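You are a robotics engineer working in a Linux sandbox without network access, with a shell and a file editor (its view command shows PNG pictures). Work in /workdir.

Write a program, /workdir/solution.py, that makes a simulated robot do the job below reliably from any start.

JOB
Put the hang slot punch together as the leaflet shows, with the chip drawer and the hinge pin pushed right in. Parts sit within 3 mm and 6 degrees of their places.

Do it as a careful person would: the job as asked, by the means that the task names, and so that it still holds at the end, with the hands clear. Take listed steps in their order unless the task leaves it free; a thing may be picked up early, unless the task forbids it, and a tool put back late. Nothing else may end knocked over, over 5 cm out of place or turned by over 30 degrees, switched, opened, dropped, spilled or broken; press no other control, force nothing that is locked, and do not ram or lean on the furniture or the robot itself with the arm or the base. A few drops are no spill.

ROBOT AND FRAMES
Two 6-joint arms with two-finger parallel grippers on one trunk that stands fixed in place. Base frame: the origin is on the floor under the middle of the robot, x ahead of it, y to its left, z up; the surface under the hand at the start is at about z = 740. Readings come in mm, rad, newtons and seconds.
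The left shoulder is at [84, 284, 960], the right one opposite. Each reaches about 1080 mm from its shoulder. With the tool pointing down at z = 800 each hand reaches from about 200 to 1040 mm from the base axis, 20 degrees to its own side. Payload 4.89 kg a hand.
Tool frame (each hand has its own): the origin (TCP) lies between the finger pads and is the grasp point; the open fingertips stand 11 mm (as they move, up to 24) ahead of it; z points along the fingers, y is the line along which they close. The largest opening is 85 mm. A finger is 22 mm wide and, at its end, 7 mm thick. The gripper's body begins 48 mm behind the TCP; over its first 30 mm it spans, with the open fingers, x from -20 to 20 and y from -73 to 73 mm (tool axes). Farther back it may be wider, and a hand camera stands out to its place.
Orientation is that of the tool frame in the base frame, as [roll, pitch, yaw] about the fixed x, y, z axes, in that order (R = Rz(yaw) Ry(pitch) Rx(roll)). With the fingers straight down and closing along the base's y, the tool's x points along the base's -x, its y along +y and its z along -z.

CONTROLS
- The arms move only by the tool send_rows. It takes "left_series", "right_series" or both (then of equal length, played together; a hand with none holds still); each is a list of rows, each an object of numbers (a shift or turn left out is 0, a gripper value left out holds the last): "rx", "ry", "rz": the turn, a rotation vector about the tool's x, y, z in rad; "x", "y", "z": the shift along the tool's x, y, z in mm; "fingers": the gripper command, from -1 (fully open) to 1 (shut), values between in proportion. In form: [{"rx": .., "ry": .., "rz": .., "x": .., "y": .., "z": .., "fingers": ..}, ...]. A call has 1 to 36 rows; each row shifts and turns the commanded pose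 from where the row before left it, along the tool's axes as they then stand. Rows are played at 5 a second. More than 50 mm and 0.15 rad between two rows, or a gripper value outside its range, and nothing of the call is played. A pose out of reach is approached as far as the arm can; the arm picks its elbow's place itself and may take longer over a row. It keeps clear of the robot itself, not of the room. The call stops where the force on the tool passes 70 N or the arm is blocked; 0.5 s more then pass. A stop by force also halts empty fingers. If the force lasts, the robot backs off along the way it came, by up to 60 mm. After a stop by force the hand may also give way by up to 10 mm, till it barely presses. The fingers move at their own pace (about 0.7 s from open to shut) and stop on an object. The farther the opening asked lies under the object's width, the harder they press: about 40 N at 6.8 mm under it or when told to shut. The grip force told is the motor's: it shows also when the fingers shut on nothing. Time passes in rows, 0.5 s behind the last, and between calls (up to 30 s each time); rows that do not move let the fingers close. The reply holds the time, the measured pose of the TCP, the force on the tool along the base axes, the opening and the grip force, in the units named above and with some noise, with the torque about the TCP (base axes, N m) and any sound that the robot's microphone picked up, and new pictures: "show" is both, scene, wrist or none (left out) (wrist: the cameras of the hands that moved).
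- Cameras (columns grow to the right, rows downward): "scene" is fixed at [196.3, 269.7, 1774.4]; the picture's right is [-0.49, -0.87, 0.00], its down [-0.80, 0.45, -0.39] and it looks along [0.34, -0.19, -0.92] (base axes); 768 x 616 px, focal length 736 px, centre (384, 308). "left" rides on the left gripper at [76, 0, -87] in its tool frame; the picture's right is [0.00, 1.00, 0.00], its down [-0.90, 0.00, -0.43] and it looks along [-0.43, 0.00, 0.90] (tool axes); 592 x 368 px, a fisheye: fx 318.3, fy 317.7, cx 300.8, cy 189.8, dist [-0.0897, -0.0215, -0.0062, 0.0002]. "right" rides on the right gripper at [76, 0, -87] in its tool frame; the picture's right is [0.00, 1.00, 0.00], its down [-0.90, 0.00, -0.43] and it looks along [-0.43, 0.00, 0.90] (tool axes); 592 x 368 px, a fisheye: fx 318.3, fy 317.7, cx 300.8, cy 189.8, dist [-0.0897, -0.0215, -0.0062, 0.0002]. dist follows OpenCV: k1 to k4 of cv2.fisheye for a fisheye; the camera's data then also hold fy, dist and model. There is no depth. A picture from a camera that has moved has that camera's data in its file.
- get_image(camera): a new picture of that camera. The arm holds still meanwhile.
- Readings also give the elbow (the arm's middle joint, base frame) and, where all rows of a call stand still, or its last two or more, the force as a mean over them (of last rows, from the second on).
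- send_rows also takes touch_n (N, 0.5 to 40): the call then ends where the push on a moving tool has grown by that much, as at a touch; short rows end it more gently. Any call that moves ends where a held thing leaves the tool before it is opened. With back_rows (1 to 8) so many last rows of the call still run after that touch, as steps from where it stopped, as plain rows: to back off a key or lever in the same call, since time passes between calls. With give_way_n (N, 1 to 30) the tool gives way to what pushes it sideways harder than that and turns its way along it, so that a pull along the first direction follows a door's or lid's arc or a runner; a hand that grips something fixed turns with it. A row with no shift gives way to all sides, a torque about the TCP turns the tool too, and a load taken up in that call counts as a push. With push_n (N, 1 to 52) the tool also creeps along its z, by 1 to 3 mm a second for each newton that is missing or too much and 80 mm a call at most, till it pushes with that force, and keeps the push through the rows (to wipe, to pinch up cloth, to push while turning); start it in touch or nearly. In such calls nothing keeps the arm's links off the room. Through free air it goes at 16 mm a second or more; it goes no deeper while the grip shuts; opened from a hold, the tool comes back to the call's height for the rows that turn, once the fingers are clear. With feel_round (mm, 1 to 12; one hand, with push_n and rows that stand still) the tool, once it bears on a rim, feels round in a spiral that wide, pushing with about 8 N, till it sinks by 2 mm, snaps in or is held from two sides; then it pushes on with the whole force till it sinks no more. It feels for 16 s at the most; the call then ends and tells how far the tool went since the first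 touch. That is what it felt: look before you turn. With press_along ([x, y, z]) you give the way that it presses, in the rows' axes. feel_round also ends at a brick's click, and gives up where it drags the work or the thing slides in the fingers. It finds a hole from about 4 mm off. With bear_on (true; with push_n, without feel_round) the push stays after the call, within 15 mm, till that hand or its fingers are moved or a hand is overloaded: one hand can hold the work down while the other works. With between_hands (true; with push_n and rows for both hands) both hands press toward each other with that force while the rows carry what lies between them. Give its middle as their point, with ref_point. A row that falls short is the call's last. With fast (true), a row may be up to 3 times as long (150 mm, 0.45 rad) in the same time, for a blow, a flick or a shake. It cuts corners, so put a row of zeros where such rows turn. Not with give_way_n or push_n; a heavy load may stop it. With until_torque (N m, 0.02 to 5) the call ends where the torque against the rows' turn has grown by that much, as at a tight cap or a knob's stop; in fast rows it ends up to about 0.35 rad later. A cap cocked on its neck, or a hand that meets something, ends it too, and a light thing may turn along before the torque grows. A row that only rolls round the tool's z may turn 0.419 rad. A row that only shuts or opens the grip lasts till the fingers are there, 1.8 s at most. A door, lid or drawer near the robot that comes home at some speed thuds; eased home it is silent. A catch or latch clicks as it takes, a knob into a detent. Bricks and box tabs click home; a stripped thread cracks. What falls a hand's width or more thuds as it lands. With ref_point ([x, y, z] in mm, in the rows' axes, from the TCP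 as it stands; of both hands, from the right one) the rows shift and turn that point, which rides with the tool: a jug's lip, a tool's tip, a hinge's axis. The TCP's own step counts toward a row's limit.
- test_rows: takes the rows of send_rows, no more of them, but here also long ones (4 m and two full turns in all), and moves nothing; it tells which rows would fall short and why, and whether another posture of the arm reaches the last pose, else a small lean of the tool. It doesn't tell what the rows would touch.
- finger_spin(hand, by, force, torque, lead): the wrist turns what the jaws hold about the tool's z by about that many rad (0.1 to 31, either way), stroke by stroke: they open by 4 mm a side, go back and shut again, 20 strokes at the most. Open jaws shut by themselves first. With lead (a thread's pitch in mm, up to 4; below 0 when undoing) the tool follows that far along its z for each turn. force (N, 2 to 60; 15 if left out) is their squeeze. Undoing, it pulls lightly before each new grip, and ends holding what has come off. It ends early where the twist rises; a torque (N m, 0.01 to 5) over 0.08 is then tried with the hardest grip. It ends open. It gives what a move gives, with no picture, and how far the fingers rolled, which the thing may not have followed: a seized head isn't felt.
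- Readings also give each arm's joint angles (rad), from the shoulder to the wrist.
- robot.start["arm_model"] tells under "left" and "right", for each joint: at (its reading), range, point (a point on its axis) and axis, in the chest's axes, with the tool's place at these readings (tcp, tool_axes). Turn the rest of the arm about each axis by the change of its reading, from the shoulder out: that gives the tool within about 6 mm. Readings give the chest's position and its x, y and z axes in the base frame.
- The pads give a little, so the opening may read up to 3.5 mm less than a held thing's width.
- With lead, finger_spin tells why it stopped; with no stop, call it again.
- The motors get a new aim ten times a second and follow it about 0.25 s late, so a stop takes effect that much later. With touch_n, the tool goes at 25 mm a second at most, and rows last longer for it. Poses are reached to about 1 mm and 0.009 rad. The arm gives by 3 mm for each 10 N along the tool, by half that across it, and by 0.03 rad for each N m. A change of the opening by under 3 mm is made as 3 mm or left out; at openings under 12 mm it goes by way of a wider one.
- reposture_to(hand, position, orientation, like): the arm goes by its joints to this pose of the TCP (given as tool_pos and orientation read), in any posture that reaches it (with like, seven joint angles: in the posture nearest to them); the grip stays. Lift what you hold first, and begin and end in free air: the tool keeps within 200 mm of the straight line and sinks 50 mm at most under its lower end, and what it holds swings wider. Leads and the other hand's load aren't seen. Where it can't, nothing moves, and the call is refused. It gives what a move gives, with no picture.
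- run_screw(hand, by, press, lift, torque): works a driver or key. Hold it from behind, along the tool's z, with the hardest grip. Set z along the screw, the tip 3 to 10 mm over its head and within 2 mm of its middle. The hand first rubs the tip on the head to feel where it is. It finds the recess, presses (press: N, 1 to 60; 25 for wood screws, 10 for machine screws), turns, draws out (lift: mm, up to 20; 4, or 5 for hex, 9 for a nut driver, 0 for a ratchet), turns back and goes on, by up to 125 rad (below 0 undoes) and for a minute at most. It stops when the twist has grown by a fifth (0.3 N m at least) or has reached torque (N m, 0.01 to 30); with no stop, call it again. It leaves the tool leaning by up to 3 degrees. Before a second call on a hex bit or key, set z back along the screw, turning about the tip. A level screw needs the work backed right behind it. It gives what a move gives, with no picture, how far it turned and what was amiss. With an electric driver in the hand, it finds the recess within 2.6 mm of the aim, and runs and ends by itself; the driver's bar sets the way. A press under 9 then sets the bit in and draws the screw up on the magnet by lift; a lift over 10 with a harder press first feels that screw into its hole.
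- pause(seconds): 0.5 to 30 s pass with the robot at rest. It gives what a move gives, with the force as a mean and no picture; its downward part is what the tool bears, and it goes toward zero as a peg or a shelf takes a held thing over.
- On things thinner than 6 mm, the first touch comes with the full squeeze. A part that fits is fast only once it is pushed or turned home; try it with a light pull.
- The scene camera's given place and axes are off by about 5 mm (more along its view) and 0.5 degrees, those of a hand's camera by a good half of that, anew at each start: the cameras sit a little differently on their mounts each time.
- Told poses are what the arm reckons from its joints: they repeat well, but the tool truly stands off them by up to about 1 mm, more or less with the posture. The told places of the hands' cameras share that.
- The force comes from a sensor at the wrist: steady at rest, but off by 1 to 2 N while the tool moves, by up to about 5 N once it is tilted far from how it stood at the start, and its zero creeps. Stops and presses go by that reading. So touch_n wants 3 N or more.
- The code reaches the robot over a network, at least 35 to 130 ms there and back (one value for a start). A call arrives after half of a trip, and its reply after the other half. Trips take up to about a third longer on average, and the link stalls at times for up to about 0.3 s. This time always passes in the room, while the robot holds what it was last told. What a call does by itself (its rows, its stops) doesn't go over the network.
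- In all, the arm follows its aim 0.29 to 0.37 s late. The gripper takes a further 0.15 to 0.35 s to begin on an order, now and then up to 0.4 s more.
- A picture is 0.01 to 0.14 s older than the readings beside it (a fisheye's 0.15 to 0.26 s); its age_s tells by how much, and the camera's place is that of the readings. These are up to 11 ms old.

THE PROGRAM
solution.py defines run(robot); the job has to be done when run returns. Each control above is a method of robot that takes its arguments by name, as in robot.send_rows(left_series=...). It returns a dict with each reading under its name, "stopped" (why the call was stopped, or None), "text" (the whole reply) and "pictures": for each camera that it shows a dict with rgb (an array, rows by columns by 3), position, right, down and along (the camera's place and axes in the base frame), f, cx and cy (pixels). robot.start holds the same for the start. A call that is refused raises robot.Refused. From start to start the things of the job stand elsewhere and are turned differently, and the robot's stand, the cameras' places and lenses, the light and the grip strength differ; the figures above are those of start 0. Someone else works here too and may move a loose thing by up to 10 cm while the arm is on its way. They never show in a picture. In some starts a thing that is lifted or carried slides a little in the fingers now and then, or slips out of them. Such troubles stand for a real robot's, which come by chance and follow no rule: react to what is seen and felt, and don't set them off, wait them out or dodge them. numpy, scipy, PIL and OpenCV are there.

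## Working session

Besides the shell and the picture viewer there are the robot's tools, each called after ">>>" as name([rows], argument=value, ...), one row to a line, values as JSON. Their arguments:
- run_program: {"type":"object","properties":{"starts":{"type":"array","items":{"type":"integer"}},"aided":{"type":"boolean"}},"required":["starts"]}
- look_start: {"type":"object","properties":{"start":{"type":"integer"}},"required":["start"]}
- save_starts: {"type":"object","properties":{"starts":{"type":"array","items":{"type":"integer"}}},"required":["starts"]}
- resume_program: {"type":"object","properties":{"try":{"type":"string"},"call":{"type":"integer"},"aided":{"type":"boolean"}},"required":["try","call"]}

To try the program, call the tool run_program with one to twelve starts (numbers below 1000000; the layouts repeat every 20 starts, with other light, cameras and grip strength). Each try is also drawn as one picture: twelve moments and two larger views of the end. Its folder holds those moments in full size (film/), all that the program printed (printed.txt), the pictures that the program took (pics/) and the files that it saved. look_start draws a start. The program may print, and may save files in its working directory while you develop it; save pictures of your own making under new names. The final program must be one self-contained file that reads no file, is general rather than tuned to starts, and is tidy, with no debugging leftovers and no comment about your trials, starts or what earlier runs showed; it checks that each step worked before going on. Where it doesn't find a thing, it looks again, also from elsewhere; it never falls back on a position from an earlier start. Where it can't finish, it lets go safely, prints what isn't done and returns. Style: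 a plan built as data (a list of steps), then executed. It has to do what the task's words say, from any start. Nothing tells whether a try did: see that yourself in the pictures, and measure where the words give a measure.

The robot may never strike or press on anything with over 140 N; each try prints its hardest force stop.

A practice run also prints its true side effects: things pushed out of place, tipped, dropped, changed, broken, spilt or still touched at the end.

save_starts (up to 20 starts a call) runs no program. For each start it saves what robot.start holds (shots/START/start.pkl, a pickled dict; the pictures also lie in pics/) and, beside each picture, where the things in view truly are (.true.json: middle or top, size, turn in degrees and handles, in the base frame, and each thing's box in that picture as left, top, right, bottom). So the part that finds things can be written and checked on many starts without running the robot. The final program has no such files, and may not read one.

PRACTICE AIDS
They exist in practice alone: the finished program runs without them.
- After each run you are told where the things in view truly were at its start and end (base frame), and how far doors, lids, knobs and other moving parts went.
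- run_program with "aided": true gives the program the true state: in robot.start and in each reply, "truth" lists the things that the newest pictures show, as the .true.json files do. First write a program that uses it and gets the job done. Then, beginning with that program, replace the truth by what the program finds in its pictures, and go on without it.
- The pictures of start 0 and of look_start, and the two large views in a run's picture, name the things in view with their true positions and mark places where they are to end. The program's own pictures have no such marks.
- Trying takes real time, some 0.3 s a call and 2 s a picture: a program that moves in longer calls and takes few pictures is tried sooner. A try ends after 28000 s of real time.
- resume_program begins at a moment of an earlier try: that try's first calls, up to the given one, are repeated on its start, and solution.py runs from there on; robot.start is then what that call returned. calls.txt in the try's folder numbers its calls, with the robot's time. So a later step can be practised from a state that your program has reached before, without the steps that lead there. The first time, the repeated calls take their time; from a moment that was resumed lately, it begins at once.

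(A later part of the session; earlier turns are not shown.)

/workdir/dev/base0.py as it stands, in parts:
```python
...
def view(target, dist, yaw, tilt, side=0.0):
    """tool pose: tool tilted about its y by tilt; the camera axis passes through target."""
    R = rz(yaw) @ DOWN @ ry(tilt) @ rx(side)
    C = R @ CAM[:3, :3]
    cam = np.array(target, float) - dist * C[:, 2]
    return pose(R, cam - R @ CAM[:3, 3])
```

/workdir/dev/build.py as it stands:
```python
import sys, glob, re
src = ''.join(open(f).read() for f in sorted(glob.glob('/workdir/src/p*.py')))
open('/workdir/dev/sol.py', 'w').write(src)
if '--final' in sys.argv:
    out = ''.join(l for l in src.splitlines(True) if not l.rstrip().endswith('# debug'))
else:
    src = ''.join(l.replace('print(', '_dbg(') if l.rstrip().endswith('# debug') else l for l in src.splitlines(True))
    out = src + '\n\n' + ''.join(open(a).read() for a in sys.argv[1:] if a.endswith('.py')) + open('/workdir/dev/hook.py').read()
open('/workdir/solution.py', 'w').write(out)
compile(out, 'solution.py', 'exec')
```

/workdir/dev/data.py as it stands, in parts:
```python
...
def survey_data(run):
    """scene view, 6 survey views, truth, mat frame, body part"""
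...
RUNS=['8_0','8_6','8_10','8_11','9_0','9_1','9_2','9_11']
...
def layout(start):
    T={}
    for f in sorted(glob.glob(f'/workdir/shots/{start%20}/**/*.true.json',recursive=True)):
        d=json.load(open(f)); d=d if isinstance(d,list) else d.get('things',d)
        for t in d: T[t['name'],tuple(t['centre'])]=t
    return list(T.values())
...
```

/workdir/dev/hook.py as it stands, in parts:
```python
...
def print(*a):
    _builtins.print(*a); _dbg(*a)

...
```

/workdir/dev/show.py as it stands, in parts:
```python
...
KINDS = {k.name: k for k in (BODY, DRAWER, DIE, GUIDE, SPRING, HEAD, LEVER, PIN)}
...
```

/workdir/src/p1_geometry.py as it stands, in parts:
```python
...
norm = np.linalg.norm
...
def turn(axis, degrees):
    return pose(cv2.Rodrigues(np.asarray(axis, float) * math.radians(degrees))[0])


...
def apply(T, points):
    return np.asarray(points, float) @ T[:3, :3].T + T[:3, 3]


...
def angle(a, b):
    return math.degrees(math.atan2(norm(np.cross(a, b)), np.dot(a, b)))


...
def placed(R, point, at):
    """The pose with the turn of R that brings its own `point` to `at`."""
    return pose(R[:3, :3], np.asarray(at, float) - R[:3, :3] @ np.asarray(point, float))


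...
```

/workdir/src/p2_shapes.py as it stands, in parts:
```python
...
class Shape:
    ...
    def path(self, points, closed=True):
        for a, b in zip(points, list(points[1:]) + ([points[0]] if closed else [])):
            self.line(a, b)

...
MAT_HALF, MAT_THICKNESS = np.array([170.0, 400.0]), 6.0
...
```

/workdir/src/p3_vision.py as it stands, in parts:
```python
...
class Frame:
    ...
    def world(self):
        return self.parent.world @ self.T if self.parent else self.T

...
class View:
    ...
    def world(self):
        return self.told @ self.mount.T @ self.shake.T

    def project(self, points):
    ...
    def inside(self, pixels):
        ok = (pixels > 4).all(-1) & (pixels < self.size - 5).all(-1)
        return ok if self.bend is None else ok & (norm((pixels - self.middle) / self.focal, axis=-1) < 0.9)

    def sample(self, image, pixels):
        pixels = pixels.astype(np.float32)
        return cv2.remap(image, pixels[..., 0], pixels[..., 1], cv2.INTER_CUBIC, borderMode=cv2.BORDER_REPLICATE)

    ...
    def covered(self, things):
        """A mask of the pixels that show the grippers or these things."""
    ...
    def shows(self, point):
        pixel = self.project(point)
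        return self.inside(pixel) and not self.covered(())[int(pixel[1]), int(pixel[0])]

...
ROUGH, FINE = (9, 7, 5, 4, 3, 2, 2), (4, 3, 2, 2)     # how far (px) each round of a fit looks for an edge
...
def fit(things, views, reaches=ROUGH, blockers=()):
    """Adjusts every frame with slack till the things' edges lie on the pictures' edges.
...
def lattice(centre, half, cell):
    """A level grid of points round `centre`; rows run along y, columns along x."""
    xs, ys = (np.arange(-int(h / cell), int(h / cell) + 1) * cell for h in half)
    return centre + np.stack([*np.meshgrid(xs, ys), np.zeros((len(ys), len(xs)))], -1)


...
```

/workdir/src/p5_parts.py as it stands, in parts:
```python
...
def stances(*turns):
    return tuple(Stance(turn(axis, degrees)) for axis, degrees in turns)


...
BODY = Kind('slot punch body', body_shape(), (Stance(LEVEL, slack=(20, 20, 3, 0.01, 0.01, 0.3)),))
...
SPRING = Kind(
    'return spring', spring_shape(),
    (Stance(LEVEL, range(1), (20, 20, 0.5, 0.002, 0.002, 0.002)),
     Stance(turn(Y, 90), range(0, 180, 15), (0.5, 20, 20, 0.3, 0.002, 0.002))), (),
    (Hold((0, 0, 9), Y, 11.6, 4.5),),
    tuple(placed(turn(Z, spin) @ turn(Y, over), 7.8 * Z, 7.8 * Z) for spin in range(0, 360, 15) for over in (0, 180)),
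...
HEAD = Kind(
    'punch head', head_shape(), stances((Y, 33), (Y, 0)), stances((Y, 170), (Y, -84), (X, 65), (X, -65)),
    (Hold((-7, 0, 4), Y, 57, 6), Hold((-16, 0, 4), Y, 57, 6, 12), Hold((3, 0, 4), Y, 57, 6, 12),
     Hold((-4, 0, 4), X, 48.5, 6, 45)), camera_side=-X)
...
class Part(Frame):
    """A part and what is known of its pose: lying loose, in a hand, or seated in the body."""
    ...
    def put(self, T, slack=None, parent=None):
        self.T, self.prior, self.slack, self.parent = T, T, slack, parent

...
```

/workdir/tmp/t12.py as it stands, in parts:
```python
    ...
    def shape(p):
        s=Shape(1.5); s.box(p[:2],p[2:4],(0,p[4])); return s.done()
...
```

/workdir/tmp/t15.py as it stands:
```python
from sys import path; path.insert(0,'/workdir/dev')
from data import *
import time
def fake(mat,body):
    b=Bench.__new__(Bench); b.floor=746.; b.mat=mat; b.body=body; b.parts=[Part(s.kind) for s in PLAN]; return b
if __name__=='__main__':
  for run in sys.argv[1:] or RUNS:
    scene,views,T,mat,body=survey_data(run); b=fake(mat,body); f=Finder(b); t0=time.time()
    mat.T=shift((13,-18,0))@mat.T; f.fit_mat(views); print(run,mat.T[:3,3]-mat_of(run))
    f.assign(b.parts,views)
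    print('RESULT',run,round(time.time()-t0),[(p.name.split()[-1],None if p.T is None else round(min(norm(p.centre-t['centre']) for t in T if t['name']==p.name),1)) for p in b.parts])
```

View /workdir/start0/pics/000_scene.png

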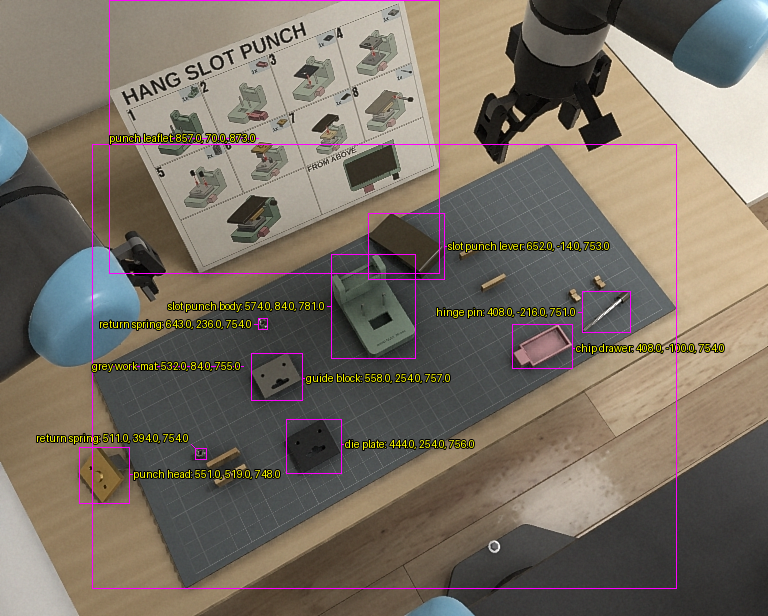

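```bash
cd /workdir; cat > tmp/t16.py <<'E'
from sys import path; path.insert(0,'/workdir/dev')
from data import *
for s in range(20):
    T=layout(s); m=[np.array(t['centre']) for t in T if 'mat' in t['name']][0]
    out=[]
    for n in ('drawer','die','guide','spring','head','lever','pin'):
        for t in T:
            if n in t['name']:
                c=np.array(t['centre'])-m*(1,1,0)
                out.append(f"{n[:3]}({c[0]:.0f},{c[1]:.0f},{c[2]-746:.0f} y{t.get('yaw',0):.0f} t{t.get('tilt',0):.0f})")
    print(s,m[:2],' '.join(out))
E
python3 tmp/t16.py; cat dev/bench.py dev/mont.py
```

```text
0 [532.  84.] dra(-124,-184,8 y89 t0) die(-88,170,10 y-90 t0) gui(26,170,11 y-90 t0) spr(-21,310,8 y81 t0) spr(111,152,8 y-48 t0) hea(19,435,2 y13 t33) lev(120,-98,7 y109 t8) pin(-124,-300,5 y-80 t3)
1 [482. -16.] dra(-163,-243,8 y151 t0) die(-88,170,10 y-90 t0) gui(26,170,11 y-90 t0) spr(-134,352,8 y14 t0) spr(68,327,8 y-172 t0) hea(92,210,8 y-175 t33) lev(-108,20,7 y118 t8) pin(31,-321,5 y-106 t3)
2 [432. -16.] dra(59,-115,8 y-8 t0) die(-88,170,10 y-90 t0) gui(26,170,11 y-90 t0) spr(-148,271,8 y-158 t0) spr(9,100,8 y32 t0) hea(-39,368,8 y-40 t33) lev(-107,21,7 y68 t8) pin(-104,-119,5 y-53 t3)
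3 [532. -16.] dra(-50,-194,8 y-21 t0) die(-88,170,10 y-90 t0) gui(26,170,11 y-90 t0) spr(-50,385,8 y-132 t0) spr(-163,66,8 y-98 t0) hea(87,95,8 y-19 t33) lev(118,-115,7 y-39 t8) pin(17,-305,5 y-9 t3)
4 [482. -16.] dra(-146,-262,8 y-167 t0) die(-88,170,10 y-90 t0) gui(26,170,11 y-90 t0) spr(-48,4,8 y-171 t0) spr(-117,101,8 y9 t0) hea(-107,296,8 y124 t33) lev(-168,-152,7 y6 t8) pin(71,-322,5 y178 t9)
5 [582.  84.] dra(-86,-198,8 y-116 t0) die(-88,170,10 y-90 t0) gui(26,170,11 y-90 t0) spr(-164,23,8 y-39 t0) spr(101,298,8 y-68 t0) hea(7,408,7 y-66 t37) lev(52,-204,15 y179 t3) pin(3,-352,5 y126 t3)
6 [482.  84.] dra(-60,-106,8 y96 t0) die(-88,170,10 y-90 t0) gui(26,170,11 y-90 t0) spr(-17,172,8 y8 t0) spr(132,59,8 y-45 t0) hea(-173,107,8 y-179 t34) lev(-98,-416,5 y-76 t11) pin(-143,-195,3 y176 t15)
7 [532.  34.] dra(0,-309,8 y-60 t0) die(-88,170,10 y-90 t0) gui(26,170,11 y-90 t0) spr(139,84,8 y32 t0) spr(1,289,8 y-61 t0) hea(-176,1,6 y105 t41) lev(-88,-159,7 y147 t8) pin(-59,-398,3 y-89 t3)
8 [432. -16.] dra(-38,-121,8 y-144 t0) die(-88,170,10 y-90 t0) gui(26,170,11 y-90 t0) spr(-168,173,8 y43 t0) spr(-60,19,8 y100 t0) hea(149,99,8 y-131 t33) lev(131,-133,7 y-171 t8) pin(-41,-268,5 y137 t3)
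9 [432.  34.] dra(-100,-120,8 y69 t0) die(-88,170,10 y-90 t0) gui(26,170,11 y-90 t0) spr(-51,334,8 y-164 t0) spr(-128,258,8 y-117 t0) hea(29,384,8 y-92 t33) lev(25,-284,7 y-75 t8) pin(-143,-364,5 y43 t3)
10 [532.  84.] dra(-127,-231,8 y-140 t0) die(-88,170,10 y-90 t0) gui(26,170,11 y-90 t0) spr(9,344,8 y107 t0) spr(44,102,8 y128 t0) hea(-82,303,19 y-79 t4) lev(-90,-421,4 y1 t12) pin(70,-284,5 y-116 t9)
11 [532. -16.] dra(-121,-96,8 y4 t0) die(-88,170,10 y-90 t0) gui(26,170,11 y-90 t0) spr(-91,71,8 y132 t0) spr(0,413,-1 y0 t90) hea(72,296,8 y-104 t33) lev(120,135,7 y36 t8) pin(-64,-160,5 y30 t3)
12 [482.  84.] dra(-138,-266,8 y-97 t0) die(-88,170,10 y-90 t0) gui(26,170,11 y-90 t0) spr(-63,78,8 y27 t0) spr(-107,299,8 y-71 t0) hea(63,327,8 y-47 t33) lev(13,-268,7 y75 t8) pin(18,-365,5 y-179 t3)
13 [532. -16.] dra(52,-288,8 y-6 t0) die(-88,170,10 y-90 t0) gui(26,170,11 y-90 t0) spr(118,277,8 y-63 t0) spr(-85,229,8 y-101 t0) hea(12,358,8 y-123 t33) lev(-120,-48,7 y83 t8) pin(-106,-405,3 y169 t134)
14 [382. -16.] dra(-155,-124,8 y142 t0) die(-88,170,10 y-90 t0) gui(26,170,11 y-90 t0) spr(3,92,8 y53 t0) spr(33,352,8 y66 t0) hea(98,293,8 y-28 t33) lev(124,-195,7 y124 t8) pin(-6,-216,5 y-16 t3)
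15 [482.  34.] dra(-173,-248,8 y-119 t11) die(-88,170,10 y-90 t0) gui(26,170,11 y-90 t0) spr(10,294,8 y47 t0) spr(-36,345,8 y119 t0) hea(-91,42,8 y9 t33) lev(-95,-366,7 y94 t8) pin(15,-292,5 y168 t3)
16 [532. -16.] dra(-39,-216,8 y-88 t0) die(-88,170,10 y-90 t0) gui(26,170,11 y-90 t0) spr(-114,226,8 y-1 t0) spr(128,267,8 y7 t0) hea(-32,417,5 y-142 t25) lev(-5,-112,7 y-112 t8) pin(-80,-376,5 y-21 t3)
17 [532. 134.] dra(-149,-289,8 y75 t0) die(-88,170,10 y-90 t0) gui(26,170,11 y-90 t0) spr(-68,59,8 y-117 t0) spr(-148,162,8 y180 t0) hea(118,307,8 y-65 t33) lev(-51,-407,6 y85 t12) pin(-10,-328,5 y-168 t3)
18 [532. -16.] dra(-136,-183,8 y-17 t0) die(-88,170,10 y-90 t0) gui(26,170,11 y-90 t0) spr(-33,141,8 y115 t0) spr(71,152,8 y22 t0) hea(92,347,8 y-31 t33) lev(-20,-385,7 y63 t8) pin(-44,-275,5 y17 t9)
19 [432.  84.] dra(94,-269,8 y108 t0) die(-88,170,10 y-90 t0) gui(26,170,11 y-90 t0) spr(78,307,8 y132 t0) spr(94,347,8 y-136 t0) hea(-105,-22,8 y-102 t33) lev(-112,-142,7 y54 t8) pin(-128,-393,5 y3 t3)
import sys, time; sys.path.insert(0,'/workdir/dev')
from show import *
import sol
def calib(L, idx, T0):
    views=[getview(L,i) for i in idx]; m=Frame(np.eye(4))
    for v in views: v.mount=m
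    b=Part(BODY); T0=placed(turn(Z,heading(T0)),(0,0,0),(*T0[:2,3],746))
    for v in views:
        b.put(T0,(10,10,10,.05,.05,.2)); v.shake.slack=None
        refit(b,b,(12,12,6,0,0,.05),[v])
        v.shake.T=inv(v.world)@T0@inv(b.T)@v.world; v.shake.slack=ARM_SLACK
    m.slack=(2.5,2.5,3.5,.005,.005,.005); b.put(T0,(10,10,.7,.003,.003,.2))
    fit([b],views,(3,)+FINE); m.slack=None
    return m,b
def cases():
    out=[]
    for st in (0,11,10,6):
        L=load(f'8_{st}'); lines=open(f'/workdir/runs/008_start{st}/printed.txt').read().split('\n')
        ms={}
        for k,name in ((1,'l'),(3,'r')):
            f=L['fits'][k]; m,b=calib(L,[i for i,_ in f['views']],f['things'][0][2]); ms[name]=m
            print(st,name,to_twist(m.T).round(4),to_twist(b.T).round(3),round(b.score,2))
        for line in lines:
            if '[' in line and not line.startswith('mount'):
                name=line[:line.index('[')].strip(); c=np.array(eval(line[line.index('['):line.index(']')+1])); i=int(line.split()[-1])
                tr=[t for t in L['views'][i]['truth'] if t['name']==name]; t=min(tr,key=lambda t:norm(t['centre']-c))
                out.append((f'8_{st}',(i,i+1),name,t,ms['l' if i<14 else 'r'].T))
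    L=load(7)
    m,_=calib(L,[0,1,2,3],L['fits'][1]['things'][0][2])
    for idx,name,c in (((16,17),'die plate',(444,154,756)),((22,23),'guide block',(558,154,757)),((28,29),'return spring',(650,261,754)),((49,50),'return spring',(447,213,754))):
        out.append(('7',idx,name,dict(centre=c,yaw=0,tilt=0),m.T))
    return out
if __name__=='__main__':
    pickle.dump(cases(),open('/workdir/tmp/cases.pkl','wb'))
import sys, pickle, numpy as np, cv2
def mont(ims, cols, path):
    h = max(i.shape[0] for i in ims); w = max(i.shape[1] for i in ims)
    ims = [np.pad(i, ((0, h - i.shape[0]), (0, w - i.shape[1]), (0, 0))) for i in ims]
    while len(ims) % cols: ims.append(np.zeros_like(ims[0]))
    g = np.vstack([np.hstack(ims[i:i + cols]) for i in range(0, len(ims), cols)])
    cv2.imwrite(path, g[:, :, ::-1])
def lab(im, s):
    im = np.ascontiguousarray(im).copy(); cv2.putText(im, s, (5, 16), 0, 0.55, (255, 255, 0), 1, cv2.LINE_AA); return im
if __name__ == '__main__':
    sh = pickle.load(open(sys.argv[1], 'rb'))
    idx = eval(sys.argv[2]); cols = int(sys.argv[3]); sc = float(sys.argv[4]) if len(sys.argv) > 4 else 1
    mont([lab(cv2.resize(sh[i]['rgb'], None, fx=sc, fy=sc, interpolation=cv2.INTER_CUBIC), f"{i} {sh[i]['tag']}") for i in idx], cols, 'tmp/m.png')
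```

```bash
cd /workdir; python3 dev/build.py; time python3 tmp/t15.py 9_1 9_0 2>&1 | tail -70
```

```text
    slot punch lever [511. 177. 756.] 0.45 
    slot punch lever [ 314. -291.  747.] 0.43 
    die plate [579. 193. 745.] 0.42 
    die plate [579. 193. 745.] 0.42 taken
    die plate [388.  18. 741.] 0.4 
    guide block [572. 195. 751.] 0.38 
    chip drawer [510. 142. 759.] 0.37 
    slot punch lever [576. 221. 753.] 0.36 taken
    punch head [402. 151. 764.] 0.33 
    chip drawer [574. 184. 754.] 0.33 taken
    guide block [400.  20. 754.] 0.33 taken
    hinge pin [532. 188. 747.] 0.53 
    hinge pin [531. 154. 745.] 0.49 
    hinge pin [516.  31. 745.] 0.44 
    hinge pin [ 515. -338.  745.] 0.42 
    hinge pin [530. 167. 751.] 0.38 
    return spring [549. 310. 754.] 0.62 
    return spring [549. 310. 754.] 0.62 taken
    return spring [ 503. -370.  752.] 0.57 
    return spring [ 503. -370.  752.] 0.57 
    return spring [351. 348. 752.] 0.5 
    return spring [412. 264. 752.] 0.5 
    return spring [412. 264. 752.] 0.5 
    return spring [352. 348. 752.] 0.5 
    return spring [540. 165. 752.] 0.41 
    return spring [540. 165. 752.] 0.41 
RESULT 9_1 24 [('drawer', np.float64(1.4)), ('plate', np.float64(189.5)), ('block', np.float64(107.6)), ('spring', np.float64(1.6)), ('spring', np.float64(682.2)), ('head', np.float64(2.1)), ('lever', np.float64(1.6)), ('pin', np.float64(525.7))]
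mat [531.808  84.05  745.427   0.001  -0.      0.   ] [0.39 0.56 0.86 0.82 0.77 0.82]
9_0 [-0.19163695  0.05042534 -0.5731606 ]
    slot punch lever [651. -13. 753.] 0.93 
    guide block [558. 255. 756.] 0.84 
    chip drawer [ 407. -100.  751.] 0.83 
    punch head [551. 519. 745.] 0.78 
    guide block [ 396. -104.  740.] 0.58 taken
    guide block [550. 527. 757.] 0.58 taken
    die plate [563. 253. 745.] 0.52 
    die plate [ 395. -111.  751.] 0.52 taken
    slot punch lever [529. 254. 749.] 0.52 taken
    die plate [549. 524. 743.] 0.51 taken
    punch head [650. -11. 785.] 0.51 
    chip drawer [413. -84. 757.] 0.5 taken
    die plate [445. 253. 753.] 0.49 
    slot punch lever [420. 254. 749.] 0.49 
    die plate [669.  -7. 767.] 0.49 taken
    guide block [682.  -3. 747.] 0.45 taken
    guide block [ 397. -118.  753.] 0.44 taken
    slot punch lever [400. -87. 748.] 0.43 taken
    punch head [427. -85. 766.] 0.43 
    chip drawer [623. -12. 746.] 0.39 
    slot punch lever [532. 519. 745.] 0.39 taken
    punch head [559. 257. 751.] 0.38 taken
    punch head [ 414. -102.  753.] 0.36 taken
    chip drawer [551. 258. 751.] 0.36 taken
    chip drawer [546. 531. 748.] 0.34 taken
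    hinge pin [ 408. -216.  743.] 0.73 
    hinge pin [584. 135. 747.] 0.42 
    hinge pin [578. 289. 745.] 0.38 
    hinge pin [446. 225. 752.] 0.36 
    hinge pin [600. 130. 747.] 0.36 
    return spring [511. 395. 754.] 0.69 
    return spring [511. 395. 754.] 0.69 taken
    return spring [644. 242. 752.] 0.57 
    return spring [644. 242. 752.] 0.57 
    return spring [546. 288. 752.] 0.37 taken
    return spring [546. 288. 752.] 0.37 taken
    return spring [519. 496. 746.] 0.36 
    return spring [519. 496. 746.] 0.36 
    return spring [462. 370. 752.] 0.32 
    return spring [462. 370. 752.] 0.32 
RESULT 9_0 22 [('drawer', np.float64(2.9)), ('plate', np.float64(119.9)), ('block', np.float64(0.9)), ('spring', np.float64(0.7)), ('spring', np.float64(6.9)), ('head', np.float64(2.8)), ('lever', np.float64(1.1)), ('pin', np.float64(7.9))]
real	0m46.906s
user	0m46.472s
sys	0m0.260s
```

```bash
cd /workdir; python3 dev/show.py 9_1 v5,v6,v7,v12,v13,v14 3
```

```text
(no output)
```

View /workdir/tmp/m.png

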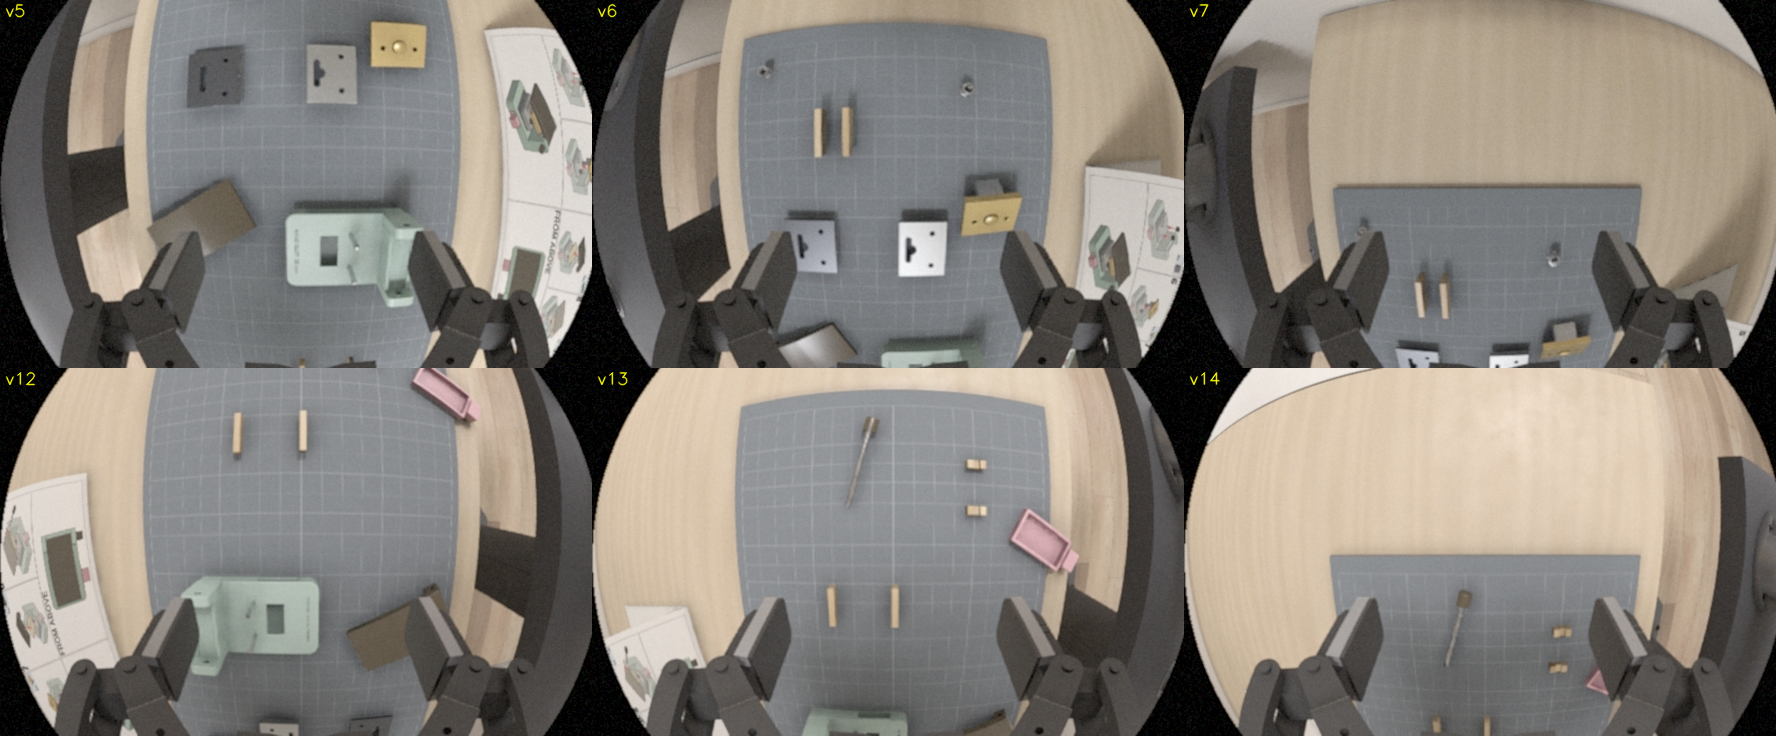

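View /workdir/tmp/scenes1.png

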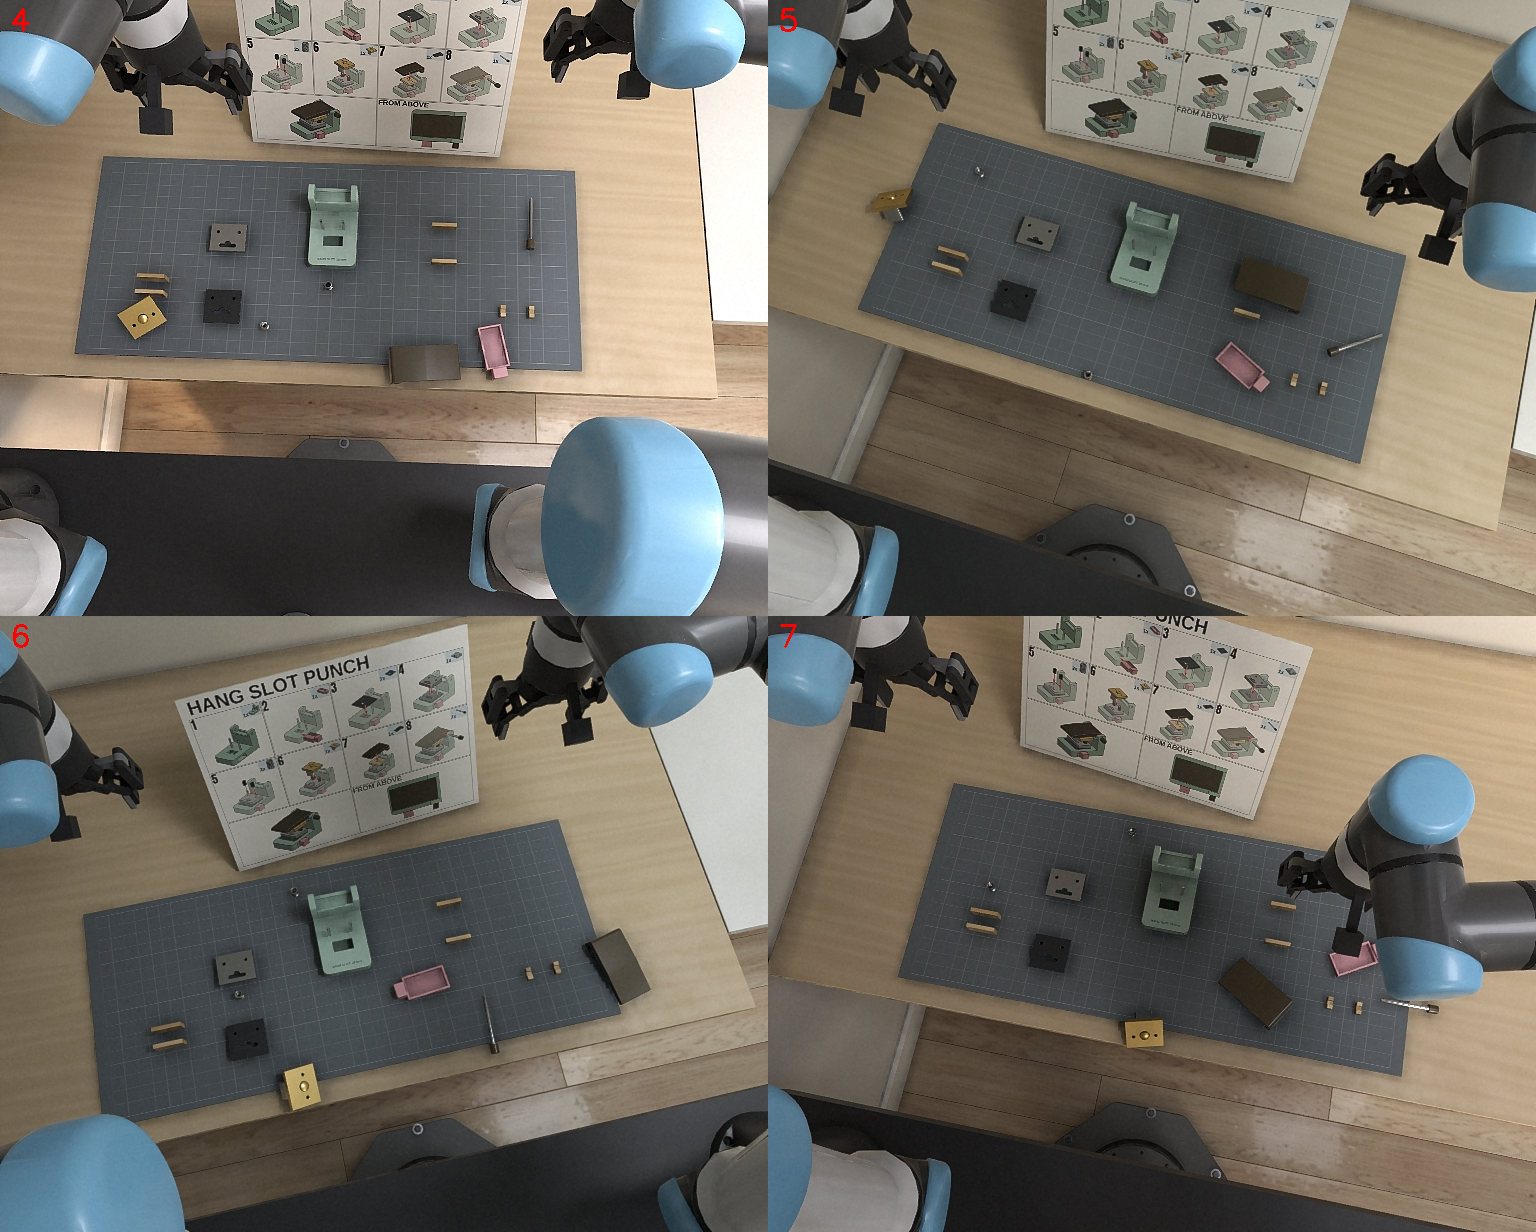

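```bash
cd /workdir; cat > tmp/t17.py <<'E'
from sys import path; path.insert(0,'/workdir/dev')
from data import *
from t15 import fake
def true_pose(t):
    k=KINDS[t['name']]; st=k.stances[0]
    if k is HEAD and t['tilt']<15: st=k.stances[1]
    if k is SPRING and t['tilt']>45: st=k.stances[1]
    return placed(turn(Z,t['yaw']+90)@st.pose,k.shape.centre,t['centre']),st
def sil(view,thing):
    m=np.zeros(view.rgb.shape[:2],np.uint8)
    for s in thing.shape.solids:
        cv2.fillConvexPoly(m,cv2.convexHull(np.int32(np.round(view.project(apply(thing.world,s))))),1)
    return m
if __name__=='__main__':
  res={}
  for run in RUNS:
    scene,views,T,mat,body=survey_data(run)
    grid=lattice(mat.T[:3,3],MAT_HALF-10,10)
    for t in T:
        if t['name'] not in KINDS or t['name']==BODY.name: continue
        p=Part(KINDS[t['name']]); P,st=true_pose(t); spot=np.array(t['centre'],float)
        near = sorted(views, key=lambda view: angle(spot - view.world[:3, 3], view.world[:3, 2]))
        near = [view for view in near if view.shows(spot)][:2] or near[:1]
        for v in near: v.shake.T=v.shake.prior
        p.put(P,np.minimum(st.slack,(3,3,3,.1,.1,.1))); fit([p],near,FINE,[mat,body])
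        out=[]
        for v in near:
            px=v.project(grid); ok=v.inside(px)&(v.sample(v.covered([body]),px)==0)
            ref=np.median(np.log(v.sample(v.soft,px)[ok]+8),0)
            m=(sil(v,p)>0)&(v.covered(())==0)
            c=np.median(np.log(v.soft[m]+8),0)-ref
            out.append(f"[{c.mean():.2f} {c[0]-c[1]:.2f} {c[2]-c[1]:.2f}]")
        res.setdefault(t['name'],[]).append(f"{run} {p.scores.round(2)} d={norm(p.centre-spot):.1f} "+' '.join(out))
  for k,v in res.items(): print(k); print('\n'.join('   '+x for x in v))
E
cd tmp; time python3 t17.py
```

```text
chip drawer
   8_0 [0.87] d=3.4 [0.21 0.15 0.00]
   8_6 [0.79 0.87] d=1.4 [0.13 0.18 0.01] [-0.03 0.19 0.00]
   8_10 [0.54 0.69] d=2.3 [0.08 0.18 0.01] [0.25 0.14 0.01]
   8_11 [0.85] d=1.8 [0.14 0.18 0.01]
   9_0 [0.83] d=2.6 [0.20 0.15 0.01]
   9_1 [0.82 0.62] d=1.1 [0.12 0.17 0.00] [0.13 0.15 0.00]
   9_2 [0.89 0.85] d=1.7 [0.16 0.17 0.01] [-0.12 0.19 0.00]
   9_11 [0.83] d=1.5 [0.13 0.17 0.01]
die plate
   8_0 [0.79 0.71] d=1.1 [0.09 0.01 0.02] [-0.32 0.02 -0.01]
   8_6 [0.8 0.6] d=1.8 [0.12 0.00 0.02] [-0.32 0.02 -0.01]
   8_10 [0.73 0.58] d=1.2 [0.11 0.01 0.02] [-0.32 0.02 -0.01]
   8_11 [0.77 0.58] d=0.7 [0.12 0.01 0.02] [-0.27 0.02 -0.01]
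   9_0 [0.79 0.64] d=1.9 [0.10 0.01 0.01] [-0.32 0.02 -0.01]
   9_1 [0.72 0.6 ] d=1.7 [0.12 0.01 0.02] [-0.27 0.02 0.00]
   9_2 [0.77 0.67] d=3.0 [0.11 0.01 0.02] [-0.28 0.02 -0.00]
   9_11 [0.78 0.6 ] d=0.8 [0.12 0.01 0.02] [-0.27 0.02 -0.01]
guide block
   8_0 [0.84 0.89] d=0.4 [0.39 0.02 -0.02] [0.03 0.04 -0.05]
   8_6 [0.78 0.87] d=0.6 [0.38 0.02 -0.02] [0.04 0.03 -0.05]
   8_10 [0.67 0.78] d=2.1 [0.41 0.02 -0.01] [0.03 0.04 -0.05]
   8_11 [0.84 0.86] d=0.7 [0.40 0.02 -0.01] [0.07 0.03 -0.04]
   9_0 [0.82 0.89] d=0.8 [0.39 0.02 -0.02] [0.03 0.04 -0.05]
   9_1 [0.69 0.81] d=1.5 [0.39 0.02 -0.02] [0.08 0.04 -0.04]
   9_2 [0.72 0.82] d=1.5 [0.39 0.02 -0.01] [0.07 0.03 -0.05]
   9_11 [0.82 0.88] d=0.8 [0.40 0.02 -0.01] [0.08 0.03 -0.04]
return spring
   8_0 [0.73 0.69] d=0.2 [-0.14 0.01 -0.02] [-0.03 0.03 -0.01]
   8_0 [0.66] d=0.8 [-0.11 0.02 -0.01]
   8_6 [0.62 0.62] d=0.7 [-0.12 0.03 -0.01] [-0.13 0.02 -0.01]
   8_6 [0.69] d=0.8 [-0.12 0.03 -0.02]
   8_10 [0.49 0.57] d=0.3 [-0.08 0.04 -0.03] [-0.07 0.02 -0.03]
   8_10 [0.44] d=0.4 [-0.13 0.03 -0.02]
   8_11 [0.71 0.59] d=0.6 [-0.04 0.02 -0.02] [-0.21 0.02 -0.02]
   8_11 [0.58 0.69] d=0.9 [0.01 0.07 -0.07] [-0.10 0.07 -0.08]
   9_0 [0.73 0.66] d=0.5 [-0.12 0.03 -0.02] [-0.03 0.03 -0.02]
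   9_0 [0.8] d=0.9 [-0.11 0.02 -0.02]
   9_1 [0.43] d=1.0 [-0.09 0.03 -0.02]
   9_1 [0.59 0.59] d=0.7 [-0.04 0.03 -0.03] [-0.05 0.03 -0.02]
   9_2 [0.49 0.64] d=0.9 [-0.08 0.02 -0.01] [-0.04 0.02 -0.02]
   9_2 [0.42] d=0.3 [-0.14 0.02 -0.02]
   9_11 [0.7  0.55] d=0.5 [-0.10 0.02 -0.01] [-0.21 0.02 -0.02]
   9_11 [0.62 0.63] d=0.7 [0.03 0.06 -0.06] [-0.10 0.06 -0.08]
punch head
   8_0 [0.8] d=2.8 [-0.02 0.14 -0.31]
   8_6 [0.57] d=1.4 [0.15 0.11 -0.23]
   8_10 [0.65 0.6 ] d=1.5 [0.06 0.12 -0.26] [0.39 0.10 -0.23]
   8_11 [0.81 0.79] d=1.1 [0.00 0.13 -0.27] [-0.03 0.11 -0.18]
   9_0 [0.78] d=2.3 [-0.02 0.14 -0.31]
   9_1 [0.73 0.56] d=1.8 [0.09 0.11 -0.25] [0.13 0.11 -0.26]
   9_2 [0.7  0.66] d=1.2 [0.04 0.12 -0.27] [0.00 0.13 -0.27]
   9_11 [0.82 0.79] d=1.3 [0.00 0.13 -0.27] [-0.03 0.11 -0.19]
slot punch lever
   8_0 [0.91] d=1.0 [-0.24 0.08 -0.16]
   8_6 [0.79 0.83] d=1.5 [-0.08 0.08 -0.12] [-0.06 0.06 -0.09]
   8_10 [0.78 0.5 ] d=2.6 [0.08 0.06 -0.08] [-0.03 0.06 -0.08]
   8_11 [0.87] d=0.9 [-0.19 0.08 -0.14]
   9_0 [0.93] d=1.0 [-0.23 0.08 -0.15]
   9_1 [0.81] d=1.3 [-0.36 0.09 -0.14]
   9_2 [0.74 0.49] d=0.4 [-0.05 0.06 -0.07] [-0.35 0.08 -0.15]
   9_11 [0.86] d=1.0 [-0.18 0.08 -0.14]
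hinge pin
   8_0 [0.71] d=1.5 [-0.10 0.04 -0.05]
   8_6 [0.7  0.74] d=0.6 [-0.02 0.02 -0.02] [0.06 0.04 -0.04]
   8_10 [0.67 0.85] d=2.1 [-0.08 0.04 -0.04] [-0.21 0.07 -0.08]
   8_11 [0.65 0.64] d=1.4 [-0.17 0.02 -0.02] [-0.14 0.03 -0.03]
   9_0 [0.71] d=1.4 [-0.08 0.04 -0.04]
   9_1 [0.75 0.57] d=1.6 [-0.15 0.04 -0.03] [-0.07 0.03 -0.03]
   9_2 [0.7  0.76] d=1.5 [-0.14 0.04 -0.06] [-0.33 0.06 -0.07]
   9_11 [0.64 0.62] d=1.0 [-0.14 0.03 -0.03] [-0.10 0.05 -0.03]
real	0m23.496s
user	0m21.802s
sys	0m0.457s
```

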